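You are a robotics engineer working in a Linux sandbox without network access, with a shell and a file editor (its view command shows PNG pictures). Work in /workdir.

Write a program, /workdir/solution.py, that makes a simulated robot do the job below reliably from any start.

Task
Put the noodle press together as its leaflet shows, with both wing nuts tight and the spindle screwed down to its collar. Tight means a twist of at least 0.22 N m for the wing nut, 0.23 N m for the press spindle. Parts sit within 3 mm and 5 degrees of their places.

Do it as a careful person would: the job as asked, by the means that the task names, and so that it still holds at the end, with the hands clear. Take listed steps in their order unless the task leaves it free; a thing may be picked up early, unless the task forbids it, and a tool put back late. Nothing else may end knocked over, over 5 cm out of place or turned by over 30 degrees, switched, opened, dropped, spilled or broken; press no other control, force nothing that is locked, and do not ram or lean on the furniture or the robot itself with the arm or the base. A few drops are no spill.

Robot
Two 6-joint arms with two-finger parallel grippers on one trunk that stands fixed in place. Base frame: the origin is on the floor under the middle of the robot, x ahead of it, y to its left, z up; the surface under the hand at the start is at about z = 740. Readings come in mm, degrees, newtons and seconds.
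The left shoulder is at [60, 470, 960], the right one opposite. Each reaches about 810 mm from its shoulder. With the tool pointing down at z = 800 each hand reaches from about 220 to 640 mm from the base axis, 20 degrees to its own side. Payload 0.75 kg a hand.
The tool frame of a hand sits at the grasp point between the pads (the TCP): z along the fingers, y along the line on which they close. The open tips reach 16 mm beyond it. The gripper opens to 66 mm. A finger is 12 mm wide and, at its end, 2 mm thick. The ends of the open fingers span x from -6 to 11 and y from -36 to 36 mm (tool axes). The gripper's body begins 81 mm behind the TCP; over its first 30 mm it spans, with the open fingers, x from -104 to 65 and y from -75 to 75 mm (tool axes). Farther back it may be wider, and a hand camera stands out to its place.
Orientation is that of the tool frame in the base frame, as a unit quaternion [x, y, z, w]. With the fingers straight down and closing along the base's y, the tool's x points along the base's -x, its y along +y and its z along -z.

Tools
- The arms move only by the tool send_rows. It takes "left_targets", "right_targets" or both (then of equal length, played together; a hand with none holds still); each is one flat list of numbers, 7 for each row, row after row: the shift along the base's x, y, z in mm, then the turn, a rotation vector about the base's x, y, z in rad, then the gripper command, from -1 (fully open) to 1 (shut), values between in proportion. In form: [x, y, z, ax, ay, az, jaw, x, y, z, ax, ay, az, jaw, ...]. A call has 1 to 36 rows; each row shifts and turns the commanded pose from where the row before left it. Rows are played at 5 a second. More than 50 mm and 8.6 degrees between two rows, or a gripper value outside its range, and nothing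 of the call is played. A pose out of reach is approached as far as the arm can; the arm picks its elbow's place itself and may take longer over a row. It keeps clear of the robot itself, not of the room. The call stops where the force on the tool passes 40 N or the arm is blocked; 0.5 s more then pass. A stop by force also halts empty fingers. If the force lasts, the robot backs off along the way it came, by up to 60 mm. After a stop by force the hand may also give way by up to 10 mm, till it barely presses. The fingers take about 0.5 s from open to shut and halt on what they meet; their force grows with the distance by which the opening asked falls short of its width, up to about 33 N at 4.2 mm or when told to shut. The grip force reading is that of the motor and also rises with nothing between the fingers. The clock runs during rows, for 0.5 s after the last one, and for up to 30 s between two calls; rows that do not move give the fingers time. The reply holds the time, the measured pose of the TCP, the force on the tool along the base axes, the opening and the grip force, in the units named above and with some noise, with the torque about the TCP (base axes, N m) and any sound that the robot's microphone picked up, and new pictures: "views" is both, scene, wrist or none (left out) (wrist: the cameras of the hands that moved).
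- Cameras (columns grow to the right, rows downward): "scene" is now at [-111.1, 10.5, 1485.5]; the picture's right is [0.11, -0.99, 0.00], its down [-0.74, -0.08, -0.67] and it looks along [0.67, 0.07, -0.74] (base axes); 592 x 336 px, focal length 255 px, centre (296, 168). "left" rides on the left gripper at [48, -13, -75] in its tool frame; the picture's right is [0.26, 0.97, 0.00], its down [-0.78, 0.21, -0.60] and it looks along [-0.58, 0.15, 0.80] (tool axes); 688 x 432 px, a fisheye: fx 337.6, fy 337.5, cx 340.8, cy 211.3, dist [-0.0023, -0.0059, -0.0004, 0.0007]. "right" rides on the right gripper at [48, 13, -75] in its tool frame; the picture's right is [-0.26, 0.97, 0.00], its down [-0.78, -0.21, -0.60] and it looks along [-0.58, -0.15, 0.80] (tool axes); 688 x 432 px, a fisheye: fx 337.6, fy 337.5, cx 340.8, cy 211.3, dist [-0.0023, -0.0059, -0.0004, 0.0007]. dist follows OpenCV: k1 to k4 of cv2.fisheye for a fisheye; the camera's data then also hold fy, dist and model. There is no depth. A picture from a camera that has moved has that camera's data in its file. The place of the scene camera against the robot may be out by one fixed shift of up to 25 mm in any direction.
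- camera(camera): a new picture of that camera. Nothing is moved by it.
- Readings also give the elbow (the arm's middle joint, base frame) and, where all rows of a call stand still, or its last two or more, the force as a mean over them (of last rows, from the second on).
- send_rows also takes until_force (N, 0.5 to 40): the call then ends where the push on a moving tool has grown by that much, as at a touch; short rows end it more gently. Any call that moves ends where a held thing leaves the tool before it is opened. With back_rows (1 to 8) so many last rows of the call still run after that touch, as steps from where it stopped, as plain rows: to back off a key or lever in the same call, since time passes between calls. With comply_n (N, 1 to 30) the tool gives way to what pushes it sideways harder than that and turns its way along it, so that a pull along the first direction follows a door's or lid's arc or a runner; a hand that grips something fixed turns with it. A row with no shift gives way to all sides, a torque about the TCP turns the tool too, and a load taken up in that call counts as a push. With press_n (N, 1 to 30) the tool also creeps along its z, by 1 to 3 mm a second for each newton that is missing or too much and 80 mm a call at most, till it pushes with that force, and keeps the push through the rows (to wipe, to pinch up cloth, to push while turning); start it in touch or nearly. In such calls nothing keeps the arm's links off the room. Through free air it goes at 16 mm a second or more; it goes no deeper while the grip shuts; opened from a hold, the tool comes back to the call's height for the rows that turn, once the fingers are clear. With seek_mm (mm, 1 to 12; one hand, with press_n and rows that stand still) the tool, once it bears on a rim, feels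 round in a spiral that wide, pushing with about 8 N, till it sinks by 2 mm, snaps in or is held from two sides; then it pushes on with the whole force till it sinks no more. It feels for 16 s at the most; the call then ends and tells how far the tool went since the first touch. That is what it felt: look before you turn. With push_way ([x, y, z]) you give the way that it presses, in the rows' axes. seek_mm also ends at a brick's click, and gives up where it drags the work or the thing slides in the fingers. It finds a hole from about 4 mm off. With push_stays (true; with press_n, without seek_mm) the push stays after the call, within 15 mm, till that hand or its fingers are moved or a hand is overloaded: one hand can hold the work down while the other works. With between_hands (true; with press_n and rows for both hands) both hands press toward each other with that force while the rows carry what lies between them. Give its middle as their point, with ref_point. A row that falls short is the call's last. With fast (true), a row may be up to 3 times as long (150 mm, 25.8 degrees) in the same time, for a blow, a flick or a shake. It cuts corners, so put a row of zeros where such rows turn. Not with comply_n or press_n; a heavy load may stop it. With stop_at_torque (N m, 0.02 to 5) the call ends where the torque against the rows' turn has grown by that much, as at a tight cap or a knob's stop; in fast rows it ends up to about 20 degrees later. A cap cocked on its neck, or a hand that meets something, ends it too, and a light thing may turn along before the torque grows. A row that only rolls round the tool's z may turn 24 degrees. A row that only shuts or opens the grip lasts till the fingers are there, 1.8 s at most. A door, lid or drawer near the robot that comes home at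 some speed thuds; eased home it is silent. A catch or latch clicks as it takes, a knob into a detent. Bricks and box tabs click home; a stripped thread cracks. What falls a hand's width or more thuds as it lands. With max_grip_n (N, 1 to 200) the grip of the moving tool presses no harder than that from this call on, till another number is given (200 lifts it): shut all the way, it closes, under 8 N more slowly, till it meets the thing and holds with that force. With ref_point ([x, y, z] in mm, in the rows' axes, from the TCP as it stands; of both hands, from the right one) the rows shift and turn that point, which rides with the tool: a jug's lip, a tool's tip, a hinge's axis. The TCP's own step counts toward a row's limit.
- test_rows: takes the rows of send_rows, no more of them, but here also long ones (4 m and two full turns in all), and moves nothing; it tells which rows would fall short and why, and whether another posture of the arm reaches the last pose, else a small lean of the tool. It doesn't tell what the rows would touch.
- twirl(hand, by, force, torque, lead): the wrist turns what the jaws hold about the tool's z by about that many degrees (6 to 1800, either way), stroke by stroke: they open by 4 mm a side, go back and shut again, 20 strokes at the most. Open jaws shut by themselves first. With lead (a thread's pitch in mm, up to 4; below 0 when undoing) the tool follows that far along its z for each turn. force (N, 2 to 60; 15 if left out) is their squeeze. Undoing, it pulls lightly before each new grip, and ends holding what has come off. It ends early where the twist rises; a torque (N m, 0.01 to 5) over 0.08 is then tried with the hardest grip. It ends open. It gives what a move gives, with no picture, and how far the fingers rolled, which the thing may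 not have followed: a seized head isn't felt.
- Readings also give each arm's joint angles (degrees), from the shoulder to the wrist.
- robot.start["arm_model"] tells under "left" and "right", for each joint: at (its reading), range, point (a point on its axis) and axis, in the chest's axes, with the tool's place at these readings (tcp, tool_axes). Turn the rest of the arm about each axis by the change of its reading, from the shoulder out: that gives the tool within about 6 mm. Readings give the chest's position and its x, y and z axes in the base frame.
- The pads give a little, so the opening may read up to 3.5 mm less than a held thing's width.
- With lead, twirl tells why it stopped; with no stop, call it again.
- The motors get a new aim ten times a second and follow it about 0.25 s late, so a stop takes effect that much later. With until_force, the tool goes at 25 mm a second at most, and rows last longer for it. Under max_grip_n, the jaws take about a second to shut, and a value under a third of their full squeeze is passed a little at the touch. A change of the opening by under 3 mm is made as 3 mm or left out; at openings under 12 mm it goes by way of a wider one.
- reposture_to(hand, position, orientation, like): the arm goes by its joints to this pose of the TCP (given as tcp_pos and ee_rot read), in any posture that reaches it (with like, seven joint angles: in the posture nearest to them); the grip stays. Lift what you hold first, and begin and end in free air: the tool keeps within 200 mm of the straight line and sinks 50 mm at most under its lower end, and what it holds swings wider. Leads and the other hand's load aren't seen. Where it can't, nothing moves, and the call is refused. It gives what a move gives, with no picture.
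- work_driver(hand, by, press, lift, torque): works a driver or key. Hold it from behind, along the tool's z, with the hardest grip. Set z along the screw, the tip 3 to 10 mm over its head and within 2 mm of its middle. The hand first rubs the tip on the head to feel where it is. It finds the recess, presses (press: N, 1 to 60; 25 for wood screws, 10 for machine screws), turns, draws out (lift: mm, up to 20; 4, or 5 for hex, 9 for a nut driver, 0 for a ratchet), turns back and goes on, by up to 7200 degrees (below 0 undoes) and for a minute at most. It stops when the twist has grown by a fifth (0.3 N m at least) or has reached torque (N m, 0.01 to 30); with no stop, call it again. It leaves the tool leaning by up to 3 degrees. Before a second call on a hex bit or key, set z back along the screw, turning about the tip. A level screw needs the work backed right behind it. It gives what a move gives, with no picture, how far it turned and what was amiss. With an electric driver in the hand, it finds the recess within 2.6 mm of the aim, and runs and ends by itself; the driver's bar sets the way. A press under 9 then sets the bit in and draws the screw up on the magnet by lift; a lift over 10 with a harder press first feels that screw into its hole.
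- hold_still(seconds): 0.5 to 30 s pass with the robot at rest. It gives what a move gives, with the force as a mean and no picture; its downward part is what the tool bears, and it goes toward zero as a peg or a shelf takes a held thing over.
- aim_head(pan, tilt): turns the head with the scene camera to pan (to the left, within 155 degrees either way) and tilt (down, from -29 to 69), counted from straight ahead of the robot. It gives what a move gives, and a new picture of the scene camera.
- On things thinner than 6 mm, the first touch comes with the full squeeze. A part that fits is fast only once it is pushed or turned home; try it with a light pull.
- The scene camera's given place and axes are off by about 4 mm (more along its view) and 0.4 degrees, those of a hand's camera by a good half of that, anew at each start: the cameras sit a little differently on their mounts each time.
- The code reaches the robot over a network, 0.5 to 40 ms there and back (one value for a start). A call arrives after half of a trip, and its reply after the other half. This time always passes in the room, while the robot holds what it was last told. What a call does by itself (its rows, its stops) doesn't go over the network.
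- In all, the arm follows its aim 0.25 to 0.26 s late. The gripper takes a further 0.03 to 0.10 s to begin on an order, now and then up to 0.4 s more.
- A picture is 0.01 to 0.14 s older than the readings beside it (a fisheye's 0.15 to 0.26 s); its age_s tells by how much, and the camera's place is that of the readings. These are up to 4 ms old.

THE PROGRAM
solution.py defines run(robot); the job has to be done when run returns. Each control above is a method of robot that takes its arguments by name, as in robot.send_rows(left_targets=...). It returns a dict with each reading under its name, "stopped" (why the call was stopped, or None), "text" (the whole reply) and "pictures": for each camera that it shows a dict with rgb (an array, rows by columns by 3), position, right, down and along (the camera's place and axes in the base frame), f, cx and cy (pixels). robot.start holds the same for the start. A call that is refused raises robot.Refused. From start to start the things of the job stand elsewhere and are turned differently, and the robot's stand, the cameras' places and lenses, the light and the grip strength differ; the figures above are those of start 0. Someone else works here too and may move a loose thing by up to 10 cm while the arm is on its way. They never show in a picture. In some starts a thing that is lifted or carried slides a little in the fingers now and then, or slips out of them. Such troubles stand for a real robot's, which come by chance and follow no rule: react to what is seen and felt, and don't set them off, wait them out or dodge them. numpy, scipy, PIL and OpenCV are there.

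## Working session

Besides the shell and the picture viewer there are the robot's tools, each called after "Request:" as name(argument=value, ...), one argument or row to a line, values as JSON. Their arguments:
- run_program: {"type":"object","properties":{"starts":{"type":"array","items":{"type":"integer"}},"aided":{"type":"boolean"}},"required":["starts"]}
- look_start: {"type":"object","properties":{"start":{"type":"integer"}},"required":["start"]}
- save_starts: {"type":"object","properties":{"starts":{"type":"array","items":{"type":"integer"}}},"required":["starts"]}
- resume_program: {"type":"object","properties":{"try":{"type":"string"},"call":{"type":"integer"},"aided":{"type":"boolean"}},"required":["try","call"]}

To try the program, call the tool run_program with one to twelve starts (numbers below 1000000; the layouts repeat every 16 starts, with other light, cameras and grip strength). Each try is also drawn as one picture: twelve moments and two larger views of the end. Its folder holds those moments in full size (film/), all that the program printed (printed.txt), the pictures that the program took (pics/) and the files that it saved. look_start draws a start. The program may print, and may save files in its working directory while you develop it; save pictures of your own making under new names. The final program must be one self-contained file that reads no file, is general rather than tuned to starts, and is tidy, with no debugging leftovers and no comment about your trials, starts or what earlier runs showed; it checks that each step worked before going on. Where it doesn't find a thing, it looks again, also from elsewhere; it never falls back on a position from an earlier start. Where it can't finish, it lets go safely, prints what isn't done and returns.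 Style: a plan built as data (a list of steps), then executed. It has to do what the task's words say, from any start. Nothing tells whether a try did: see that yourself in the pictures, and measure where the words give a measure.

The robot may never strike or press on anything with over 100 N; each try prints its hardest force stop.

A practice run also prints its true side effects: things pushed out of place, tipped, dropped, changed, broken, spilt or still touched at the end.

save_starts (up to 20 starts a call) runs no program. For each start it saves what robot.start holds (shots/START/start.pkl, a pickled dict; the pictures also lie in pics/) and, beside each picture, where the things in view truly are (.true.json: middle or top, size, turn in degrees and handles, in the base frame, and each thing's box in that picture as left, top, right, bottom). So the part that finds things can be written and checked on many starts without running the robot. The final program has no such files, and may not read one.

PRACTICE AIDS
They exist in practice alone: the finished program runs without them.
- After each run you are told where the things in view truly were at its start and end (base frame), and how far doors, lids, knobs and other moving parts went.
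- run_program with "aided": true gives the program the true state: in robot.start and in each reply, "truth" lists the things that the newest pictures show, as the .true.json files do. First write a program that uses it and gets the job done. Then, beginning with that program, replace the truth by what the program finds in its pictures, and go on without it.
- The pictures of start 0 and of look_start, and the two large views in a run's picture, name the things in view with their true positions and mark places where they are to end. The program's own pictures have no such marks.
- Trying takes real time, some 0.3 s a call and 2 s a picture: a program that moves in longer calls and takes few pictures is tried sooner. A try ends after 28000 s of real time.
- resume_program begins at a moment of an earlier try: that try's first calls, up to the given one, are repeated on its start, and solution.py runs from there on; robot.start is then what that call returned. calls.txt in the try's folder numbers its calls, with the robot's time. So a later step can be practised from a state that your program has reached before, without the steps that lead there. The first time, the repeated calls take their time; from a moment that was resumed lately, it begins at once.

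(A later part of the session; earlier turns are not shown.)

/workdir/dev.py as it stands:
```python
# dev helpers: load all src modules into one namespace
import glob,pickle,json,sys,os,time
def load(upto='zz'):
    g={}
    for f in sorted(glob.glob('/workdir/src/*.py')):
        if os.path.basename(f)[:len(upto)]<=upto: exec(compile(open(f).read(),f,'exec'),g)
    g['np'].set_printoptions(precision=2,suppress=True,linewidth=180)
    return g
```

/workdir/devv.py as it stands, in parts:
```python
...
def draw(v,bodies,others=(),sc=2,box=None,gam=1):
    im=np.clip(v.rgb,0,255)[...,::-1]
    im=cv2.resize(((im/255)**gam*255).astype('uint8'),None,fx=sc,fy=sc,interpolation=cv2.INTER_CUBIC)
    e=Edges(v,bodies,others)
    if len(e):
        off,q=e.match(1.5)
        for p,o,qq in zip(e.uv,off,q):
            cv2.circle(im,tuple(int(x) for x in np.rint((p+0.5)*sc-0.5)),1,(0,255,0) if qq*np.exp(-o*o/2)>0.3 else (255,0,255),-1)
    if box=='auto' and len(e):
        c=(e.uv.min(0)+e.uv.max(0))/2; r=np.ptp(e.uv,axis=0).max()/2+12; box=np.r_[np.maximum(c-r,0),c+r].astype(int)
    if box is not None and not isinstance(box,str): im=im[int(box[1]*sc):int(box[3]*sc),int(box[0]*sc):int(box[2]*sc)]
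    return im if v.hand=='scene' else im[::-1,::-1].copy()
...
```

View /workdir/pics/a.png

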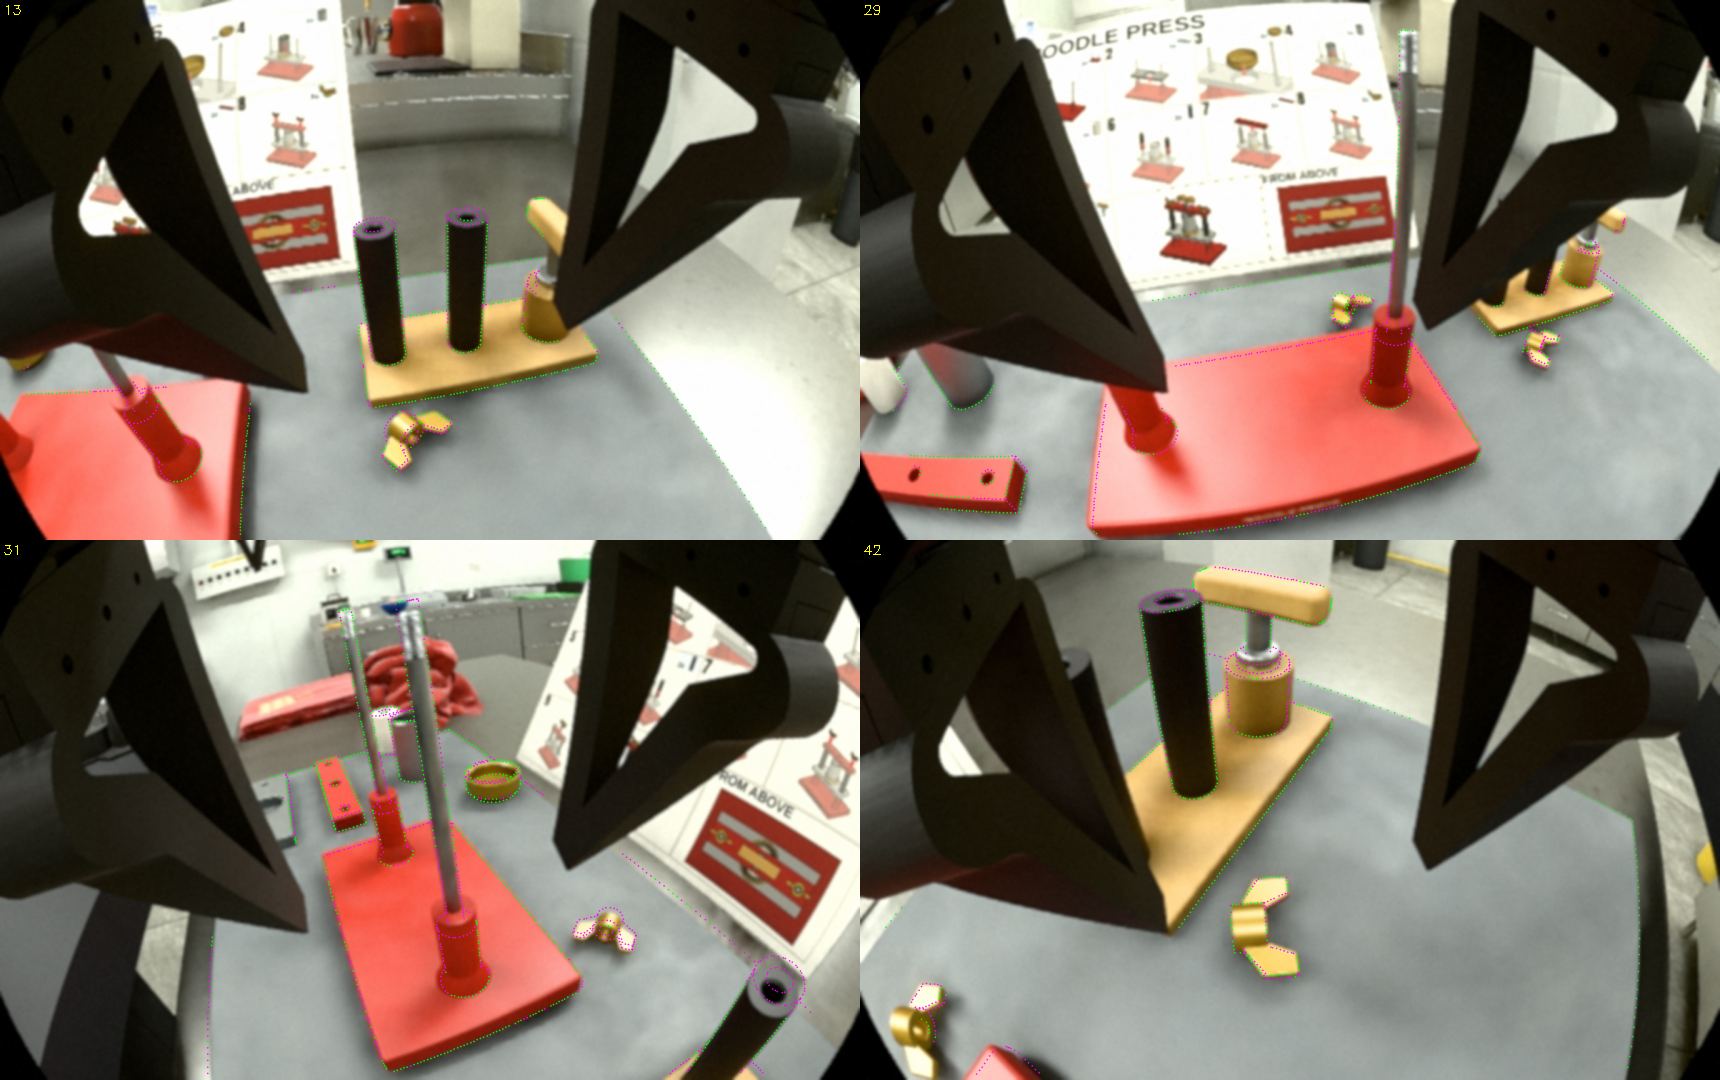

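```bash
cd /workdir; sed -i "s/if box=='auto' and len(e)/if isinstance(box,str) and len(e)/" devv.py; rm pics/a.png; python3 t5.py | tail -1
```

```text
right [ 0.54  0.05 -0.25 -1.71  1.65 -0.64] [ 5.16  1.5   0.79 -0.01  0.    0.  ] [ 1.22 -0.41 -0.17 -0.   -0.   -0.  ]
```

View /workdir/pics/a.png

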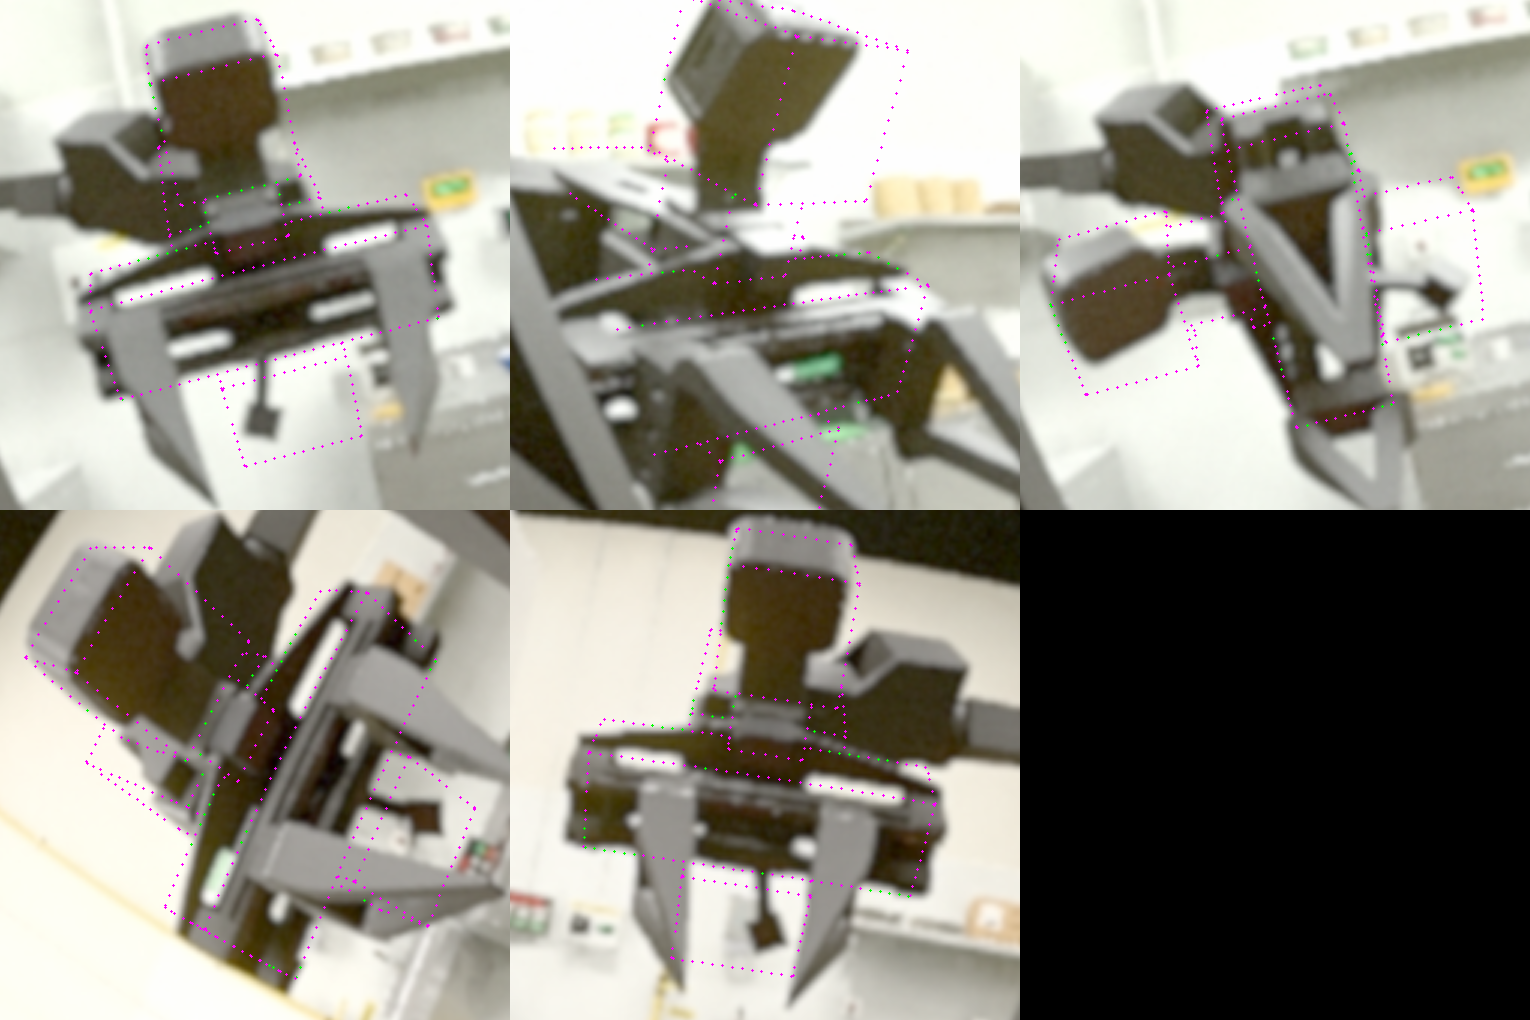

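```bash
cd /workdir && ls -la . src exp && cat src/a_geometry.py src/b_shapes.py src/c_kit.py
```

```text
.:
total 116
drwxr-xr-x  8 agent agent 4096 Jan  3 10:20 .
drwxr-xr-x 22 root  root  4096 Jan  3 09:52 ..
-rw-r--r--  1 agent agent  513 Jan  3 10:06 crop.py
-rw-r--r--  1 agent agent  348 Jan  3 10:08 dev.py
-rw-r--r--  1 agent agent 2582 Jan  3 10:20 devv.py
drwxr-xr-x  2 agent agent 4096 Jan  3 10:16 exp
-rw-r--r--  1 agent agent 1427 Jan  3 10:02 kin0.py
-rw-r--r--  1 agent agent  709 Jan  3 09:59 lay.py
-rw-r--r--  1 agent agent  587 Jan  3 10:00 mont.py
drwxr-xr-x  2 agent agent 4096 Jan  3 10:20 pics
drwxr-xr-x  7 agent agent 4096 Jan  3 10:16 runs
drwxr-xr-x 18 agent agent 4096 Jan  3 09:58 shots
-rw-r--r--  1 agent agent 6521 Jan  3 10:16 solution.py
drwxr-xr-x  2 agent agent 4096 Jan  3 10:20 src
drwxr-xr-x  3 agent agent 4096 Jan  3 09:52 start0
-rw-r--r--  1 agent agent 8756 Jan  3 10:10 t1.pkl
-rw-r--r--  1 agent agent 1014 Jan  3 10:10 t1.py
-rw-r--r--  1 agent agent 9763 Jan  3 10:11 t2.pkl
-rw-r--r--  1 agent agent 2073 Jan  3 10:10 t2.py
-rw-r--r--  1 agent agent 2397 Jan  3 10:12 t3.py
-rw-r--r--  1 agent agent  924 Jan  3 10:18 t4.py
-rw-r--r--  1 agent agent 1342 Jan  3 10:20 t5.py
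-rw-r--r--  1 agent agent 1417 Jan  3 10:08 tri.py

exp:
total 20
drwxr-xr-x 2 agent agent 4096 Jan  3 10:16 .
drwxr-xr-x 8 agent agent 4096 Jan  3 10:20 ..
-rw-r--r-- 1 agent agent 2072 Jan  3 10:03 e2.py
-rw-r--r-- 1 agent agent 1243 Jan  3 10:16 e3.py
-rw-r--r-- 1 agent agent 1496 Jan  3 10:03 lib0.py

src:
total 48
drwxr-xr-x 2 agent agent  4096 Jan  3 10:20 .
drwxr-xr-x 8 agent agent  4096 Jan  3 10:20 ..
-rw-r--r-- 1 agent agent  2002 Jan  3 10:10 a_geometry.py
-rw-r--r-- 1 agent agent  8044 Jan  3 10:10 b_shapes.py
-rw-r--r-- 1 agent agent  3997 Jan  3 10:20 c_kit.py
-rw-r--r-- 1 agent agent 14744 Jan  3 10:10 d_vision.py
-rw-r--r-- 1 agent agent  3276 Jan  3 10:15 e_arm.py
-rw-r--r-- 1 agent agent  4045 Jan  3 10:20 f_belief.py
import numpy as np
import cv2
from scipy.spatial import ConvexHull
from scipy.spatial.transform import Rotation

# ------------------------------------------------------------------ geometry
# Lengths are in mm. A pose is a 4 x 4 matrix.
X, Y, Z = np.eye(3)


def unit(v):
    v = np.asarray(v, float)
    return v / np.maximum(np.linalg.norm(v, axis=-1, keepdims=True), 1e-12)


def rot(axis, degrees):
    return Rotation.from_rotvec(unit(axis) * np.radians(degrees)).as_matrix()


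def rotvec(R):
    return Rotation.from_matrix(R[:3, :3]).as_rotvec()


def pose(p=(0, 0, 0), R=None):
    T = np.eye(4)
    T[:3, 3] = p
    if R is not None:
        T[:3, :3] = R
    return T


def inv(T):
    return pose(-T[:3, :3].T @ T[:3, 3], T[:3, :3].T)


def apply(T, points):
    return np.asarray(points, float) @ T[:3, :3].T + T[:3, 3]


def shifted(T, by):
    return pose(by) @ T


def twist(d):
    """The pose of a shift d[:3] and a turn d[3:] (rad)."""
    return pose(d[:3], Rotation.from_rotvec(d[3:6]).as_matrix())


def untwist(T):
    return np.r_[T[:3, 3], rotvec(T)]


def about(point, R):
    """The motion that turns by R about a point."""
    return pose(point - R @ point, R)


def angle_between(a, b):
    return np.degrees(np.arccos(np.clip(unit(a) @ unit(b), -1, 1)))


def align(a, b):
    """The smallest turn that takes direction a to direction b."""
    axis = np.cross(unit(a), unit(b))
    if np.linalg.norm(axis) < 1e-9:
        axis = np.cross(a, X if abs(unit(a)[0]) < 0.9 else Y)
    return rot(axis, angle_between(a, b))


def yaw_of(v):
    return np.degrees(np.arctan2(v[1], v[0]))


def wrap(degrees, period=360):
    return (degrees + period / 2) % period - period / 2


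def cross_matrix(v):
    return np.array([[0, -v[2], v[1]], [v[2], 0, -v[0]], [-v[1], v[0], 0.0]])


def adjoint(T):
    """Takes a small twist in T's own frame to the same motion in T's parent frame."""
    R = T[:3, :3]
    return np.block([[R, cross_matrix(T[:3, 3]) @ R], [np.zeros((3, 3)), R]])


# -------------------------------------------------------------------- shapes
NOTHING, GREY, RED, YELLOW, BLACK, WHITE = range(6)
SKIN = 0.15  # solids are this much smaller than their edges, so that an edge doesn't hide itself


def cylinder_span(o, d, centre, radius, z0, z1):
    """Where rays o + t d enter and leave a cylinder along z."""
    ox, oy = o[0] - centre[0], o[1] - centre[1]
    a = d[:, 0] ** 2 + d[:, 1] ** 2 + 1e-12
    b = (ox * d[:, 0] + oy * d[:, 1]) / a
    square = b * b - (ox * ox + oy * oy - radius * radius) / a
    half = np.sqrt(np.maximum(square, 0))
    dz = np.where(np.abs(d[:, 2]) < 1e-9, 1e-9, d[:, 2])
    ta, tb = (z0 - o[2]) / dz, (z1 - o[2]) / dz
    enter = np.maximum(-b - half, np.minimum(ta, tb))
    leave = np.minimum(-b + half, np.maximum(ta, tb))
    return enter, np.where(square > 0, leave, -np.inf)


def planes_span(o, d, normals, offsets):
    """Where rays o + t d enter and leave the convex solid normals . p <= offsets."""
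    speed = d @ normals.T
    speed = np.where(np.abs(speed) < 1e-9, 1e-9, speed)
    t = (offsets - normals @ o) / speed
    return np.where(speed < 0, t, -np.inf).max(1), np.where(speed > 0, t, np.inf).min(1)


class Shape:
    """A rigid thing: edge samples to match in pictures, and solids for hiding and for collisions."""

    def __init__(self, spacing=1.0):
        self.spacing = spacing
        self.samples = np.zeros((0, 16))  # point, tangent, length, radius, two face normals, weight, tag
        self.solids = []
        self.corners = np.zeros((0, 3))

    def _add(self, points, tangents, length, radius=0, faces=(0,) * 6, weight=1.0, tag=0):
        block = np.zeros((len(points), 16))
        block[:, :3], block[:, 3:6], block[:, 6], block[:, 7] = points, tangents, length, radius
        block[:, 8:14], block[:, 14], block[:, 15] = faces, weight, tag
        self.samples = np.vstack([self.samples, block])

    def line(self, a, b, radius=0, faces=(0,) * 6, margin=0.6, **how):
        """A straight edge or, with a radius, the two outlines of a rod."""
        a, b = np.array(a, float), np.array(b, float)
        length = np.linalg.norm(b - a)
        n = max(2, int(length / self.spacing))
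        points = a + np.linspace(margin, length - margin, n)[:, None] * unit(b - a)
        for side in ([1, -1] if radius else [0]):
            self._add(points, unit(b - a), length / n, side * radius, faces, **how)

    def ring(self, centre, z, radius, **how):
        n = max(24, int(2 * np.pi * radius / min(self.spacing, 1.0)))
        c, s = np.cos(np.arange(n) * 2 * np.pi / n), np.sin(np.arange(n) * 2 * np.pi / n)
        self._add(np.c_[centre[0] + radius * c, centre[1] + radius * s, np.full(n, z)],
                  np.c_[-s, c, 0 * c], 2 * np.pi * radius / n, **how)

    def _solid(self, kind, data, holes, colour, corners):
        self.solids.append((kind, data, holes, colour))
        self.corners = np.vstack([self.corners, corners])
        self.centre = (self.corners.min(0) + self.corners.max(0)) / 2
        self.radius = np.linalg.norm(self.corners - self.centre, axis=1).max()

    def drum(self, radius, z0, z1, colour, centre=(0, 0), bore=None, rings=(True, True), **how):
        """A cylinder along z; bore is (radius, from, to)."""
        self.line((*centre, z0), (*centre, z1), radius, **how)
        for z, shown in zip((z0, z1), rings):
            if shown:
                self.ring(centre, z, radius, **how)
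        holes = []
        if bore:
            holes = [(centre, bore[0], bore[1] - 5 * (bore[1] <= z0), bore[2] + 5 * (bore[2] >= z1))]
            for z in bore[1:]:
                self.ring(centre, z, bore[0], **how)
        corners = [(centre[0] + radius * np.cos(a), centre[1] + radius * np.sin(a), z)
                   for a in np.arange(8) * np.pi / 4 for z in (z0, z1)]
        self._solid("drum", (centre, radius, z0, z1), holes, colour, corners)

    def box(self, low, high, colour, rounding=0, holes=(), **how):
        """A box; holes are (x, y, radius) and go through it along z."""
        ends = np.array([low, high], float)
        normals, offsets = [*np.eye(3), *-np.eye(3)], [*ends[1], *-ends[0]]
        for k in range(3):
            i, j = (k + 1) % 3, (k + 2) % 3
            for si in (0, 1):
                for sj in (0, 1):
                    ni, nj = np.eye(3)[i] * (2 * si - 1), np.eye(3)[j] * (2 * sj - 1)
                    edge = np.zeros((2, 3))
                    edge[:, i], edge[:, j], edge[:, k] = ends[si, i], ends[sj, j], ends[:, k]
                    self.line(*(edge - rounding * (ni + nj)), rounding, (*ni, *nj), 0.6 + rounding, **how)
                    if rounding:
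                        normals.append(unit(ni + nj))
                        offsets.append(normals[-1] @ edge[0] - 0.6 * rounding)
        for x, y, radius in holes:
            for z in ends[:, 2]:
                self.ring((x, y), z, radius, weight=2.0)
        holes = [((x, y), radius, low[2] - 5, high[2] + 5) for x, y, radius in holes]
        corners = [(x, y, z) for x in ends[:, 0] for y in ends[:, 1] for z in ends[:, 2]]
        self._solid("planes", (np.array(normals), np.array(offsets)), holes, colour, corners)

    def hull(self, points, colour):
        """A convex solid round the points, without edges."""
        planes = np.unique(ConvexHull(points).equations.round(6), axis=0)
        self._solid("planes", (planes[:, :3], -planes[:, 3]), [], colour, points)

    def cast(self, o, d, grow=0.0):
        """Distance to, and colour of, the first solid along each of the rays from o."""
        depth, colour = np.full(len(d), np.inf), np.zeros(len(d), int)
        along = d @ (self.centre - o)
        near = np.flatnonzero(np.sum((self.centre - o) ** 2) - np.maximum(along, 0) ** 2 < (self.radius + grow + 2) ** 2)
        if not len(near):
            return depth, colour
        d, grow = d[near], grow - SKIN
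        for kind, data, holes, its_colour in self.solids:
            if kind == "drum":
                enter, leave = cylinder_span(o, d, data[0], data[1] + grow, data[2] - grow, data[3] + grow)
            else:
                enter, leave = planes_span(o, d, data[0], data[1] + grow)
            for centre, radius, z0, z1 in holes:
                h0, h1 = cylinder_span(o, d, centre, max(radius - grow, 0), z0 + grow, z1 - grow)
                enter = np.where((h0 <= enter) & (enter < h1), h1, enter)
            hit = (enter < leave) & (enter > 0) & (enter < depth[near])
            depth[near[hit]], colour[near[hit]] = enter[hit], its_colour
        return depth, colour

    def distance(self, points):
        """A lower bound of each point's distance to the shape (below 0 inside)."""
        best = np.full(len(points), np.inf)
        for kind, data, _, _ in self.solids:
            if kind == "drum":
                out = np.hypot(points[:, 0] - data[0][0], points[:, 1] - data[0][1]) - data[1]
                up = np.maximum(data[2] - points[:, 2], points[:, 2] - data[3])
                gap = np.where((out > 0) & (up > 0), np.hypot(out, up), np.maximum(out, up))
            else:
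                gap = (points @ data[0].T - data[1]).max(1)
            best = np.minimum(best, gap)
        return best

    def edges_from(self, eye):
        """The edge samples as seen from a point, hidden ones included."""
        s = self.samples
        curved = np.flatnonzero(s[:, 7])
        if not len(curved):
            return s
        s = s.copy()
        c = s[curved]
        to_eye = eye - c[:, :3]
        to_eye -= np.sum(to_eye * c[:, 3:6], 1, keepdims=True) * c[:, 3:6]
        lean = np.minimum(np.abs(c[:, 7]) / np.linalg.norm(to_eye, axis=1), 1)[:, None]
        normal = lean * unit(to_eye) + np.sign(c[:, 7:8]) * np.sqrt(1 - lean ** 2) * np.cross(c[:, 3:6], unit(to_eye))
        s[curved, :3] += np.abs(c[:, 7:8]) * normal
        keep = np.ones(len(s), bool)
        keep[curved] = (np.sum(normal * c[:, 8:11], 1) >= 0) & (np.sum(normal * c[:, 11:14], 1) >= 0) & (lean[:, 0] < 1)
        return s[keep]


# ------------------------------------------------------------------- the kit
D = dict(rod=70, plate=18.4, round=3.3, post=64, post_r=10.8, foot_r=15.8, rod_r=3.8, stand_r=2, sock_r=17.8, sock=46,
         hx=34, hy=8, h0=64.5, h1=82, hr=5, col_r=8.7, col0=36, col1=43, neck=5.8, sl_r=10.7, sl_b=5.1,
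         cr_hole=4.6, cr_big=24.3, bar_hole=4.5, bar_mid=6, die_r=29, die_b=26.4, die_step=8, die_foot=24, die_floor=8.5,
         ba_r=24.4, ba_b=21.4, pi_r=20.5, pi_seat=7, hub_r=9, hub=12, nut_b=5.1, wing=2, w0=2.6, w1=9.5, w2=21.8, w3=12, w4=15,
         sl1=58, sl2=8, sp=-50, board_r=4)


def make_kit(D):
    K = {}
    s = K["base"] = Shape(2.0)
    s.box((-60, -105, 0), (60, 105, D['plate']), RED, D['round'])
    for y in (D['rod'], -D['rod']):
        s.drum(D['post_r'], D['plate'] + 6, D['post'], RED, (0, y), rings=(False, True), weight=0.6)
        s.ring((0, y), D['plate'], D['foot_r'], weight=0.6)
        s.drum(D['rod_r'], D['post'], 210, GREY, (0, y), rings=(False, True), tag=1)
    s = K["board"] = Shape(5.0)
    s.box((-170, -370, -12), (170, 370, 0), GREY, D['board_r'], weight=0.5)
    s = K["stand"] = Shape(2.0)
    s.box((-35, -75, 0), (35, 75, 10), YELLOW, D['stand_r'])
    s.drum(D['sock_r'], 10, D['sock'], YELLOW, (0, D['sp']), weight=0.6)
    s = K["spindle"] = Shape()
    s.box((-D['hx'], -D['hy'], D['h0']), (D['hx'], D['hy'], D['h1']), YELLOW, D['hr'])
    s.drum(D['col_r'], D['col0'], D['col1'], GREY)
    s.drum(D['neck'], 0, D['h0'], GREY, rings=(True, False))
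    s = K["sleeve"] = Shape()
    s.drum(D['sl_r'], 0, 90, BLACK, bore=(D['sl_b'], 0, 90))
    s = K["cradle"] = Shape()
    s.box((-31, -88, 0), (31, 88, 14), GREY, holes=[(0, D['rod'], D['cr_hole']), (0, -D['rod'], D['cr_hole']), (0, 0, D['cr_big'])])
    s = K["bar"] = Shape()
    s.box((-16, -88, 0), (16, 88, 16), RED, holes=[(0, D['rod'], D['bar_hole']), (0, -D['rod'], D['bar_hole']), (0, 0, D['bar_mid'])])
    s = K["die"] = Shape()
    s.drum(D['die_foot'], 0, D['die_step'], YELLOW, rings=(True, False))
    s.drum(D['die_r'], D['die_step'], 24, YELLOW, bore=(D['die_b'], D['die_floor'], 24))
    s = K["barrel"] = Shape()
    s.drum(D['ba_r'], 0, 75, GREY, bore=(D['ba_b'], 0, 75))
    s = K["piston"] = Shape()
    s.drum(D['pi_r'], 0, 58, WHITE)
    s.ring((0, 0), 58, D['pi_seat'], weight=0.5)
    s = K["nut"] = Shape(0.7)
    s.drum(D['hub_r'], 0, D['hub'], YELLOW, bore=(D['nut_b'], 0, D['hub']))
    outline = np.array([(D['hub_r'] - 0.3, D['w0']), (20, D['w1']), (20, D['w2']), (D['w3'], D['w2']), (D['hub_r'] - 0.3, D['w4'])])
    for side in (1, -1):
        faces = [np.c_[side * outline[:, 0], np.full(5, y), outline[:, 1]] for y in (D['wing'], -D['wing'])]
        s.hull(np.vstack(faces), YELLOW)
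        for face in faces:
            for a, b in zip(face, face[1:]):
                s.line(a, b)
        for a, b in zip(faces[0][1:4], faces[1][1:4]):
            s.line(a, b)
    return K


KIT = make_kit(D)


def finger_shape(side):
    """A finger, with its pad in the plane y = 0 of the tool frame."""
    shape = Shape()
    for points in ([(-2, 0, 16), (9, 0, 16), (-2, 2, 16), (9, 2, 16), (20, 0, -39), (20, 23, -39), (-19, 0, -50), (-19, 22, -50)],
                   [(20, 0, -39), (20, 30, -39), (-19, 0, -50), (-19, 22, -50), (26, 0, -47), (26, 33, -47),
                    (20, 0, -81), (20, 34, -81), (-20, 0, -81), (-20, 34, -81)]):
        shape.hull(np.array(points, float) * (1, side, 1), BLACK)
    return shape


FINGERS = {side: finger_shape(side) for side in (1, -1)}


def palm_shape():
    """The gripper's body in the tool frame: rail, motor, the tall block on its back, and the camera."""
    shape = Shape(4.0)
    for low, high in (((-22, -68, -112), (22, 68, -81)), ((-30, -32, -215), (28, 32, -112)),
                      ((-60, -15, -135), (-22, 15, -100)), ((-104, -23, -135), (-55, 23, -81)),
                      ((22, -26, -100), (64, 26, -70))):
        shape.box(low, high, BLACK)
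    return shape


PALM = palm_shape()
```

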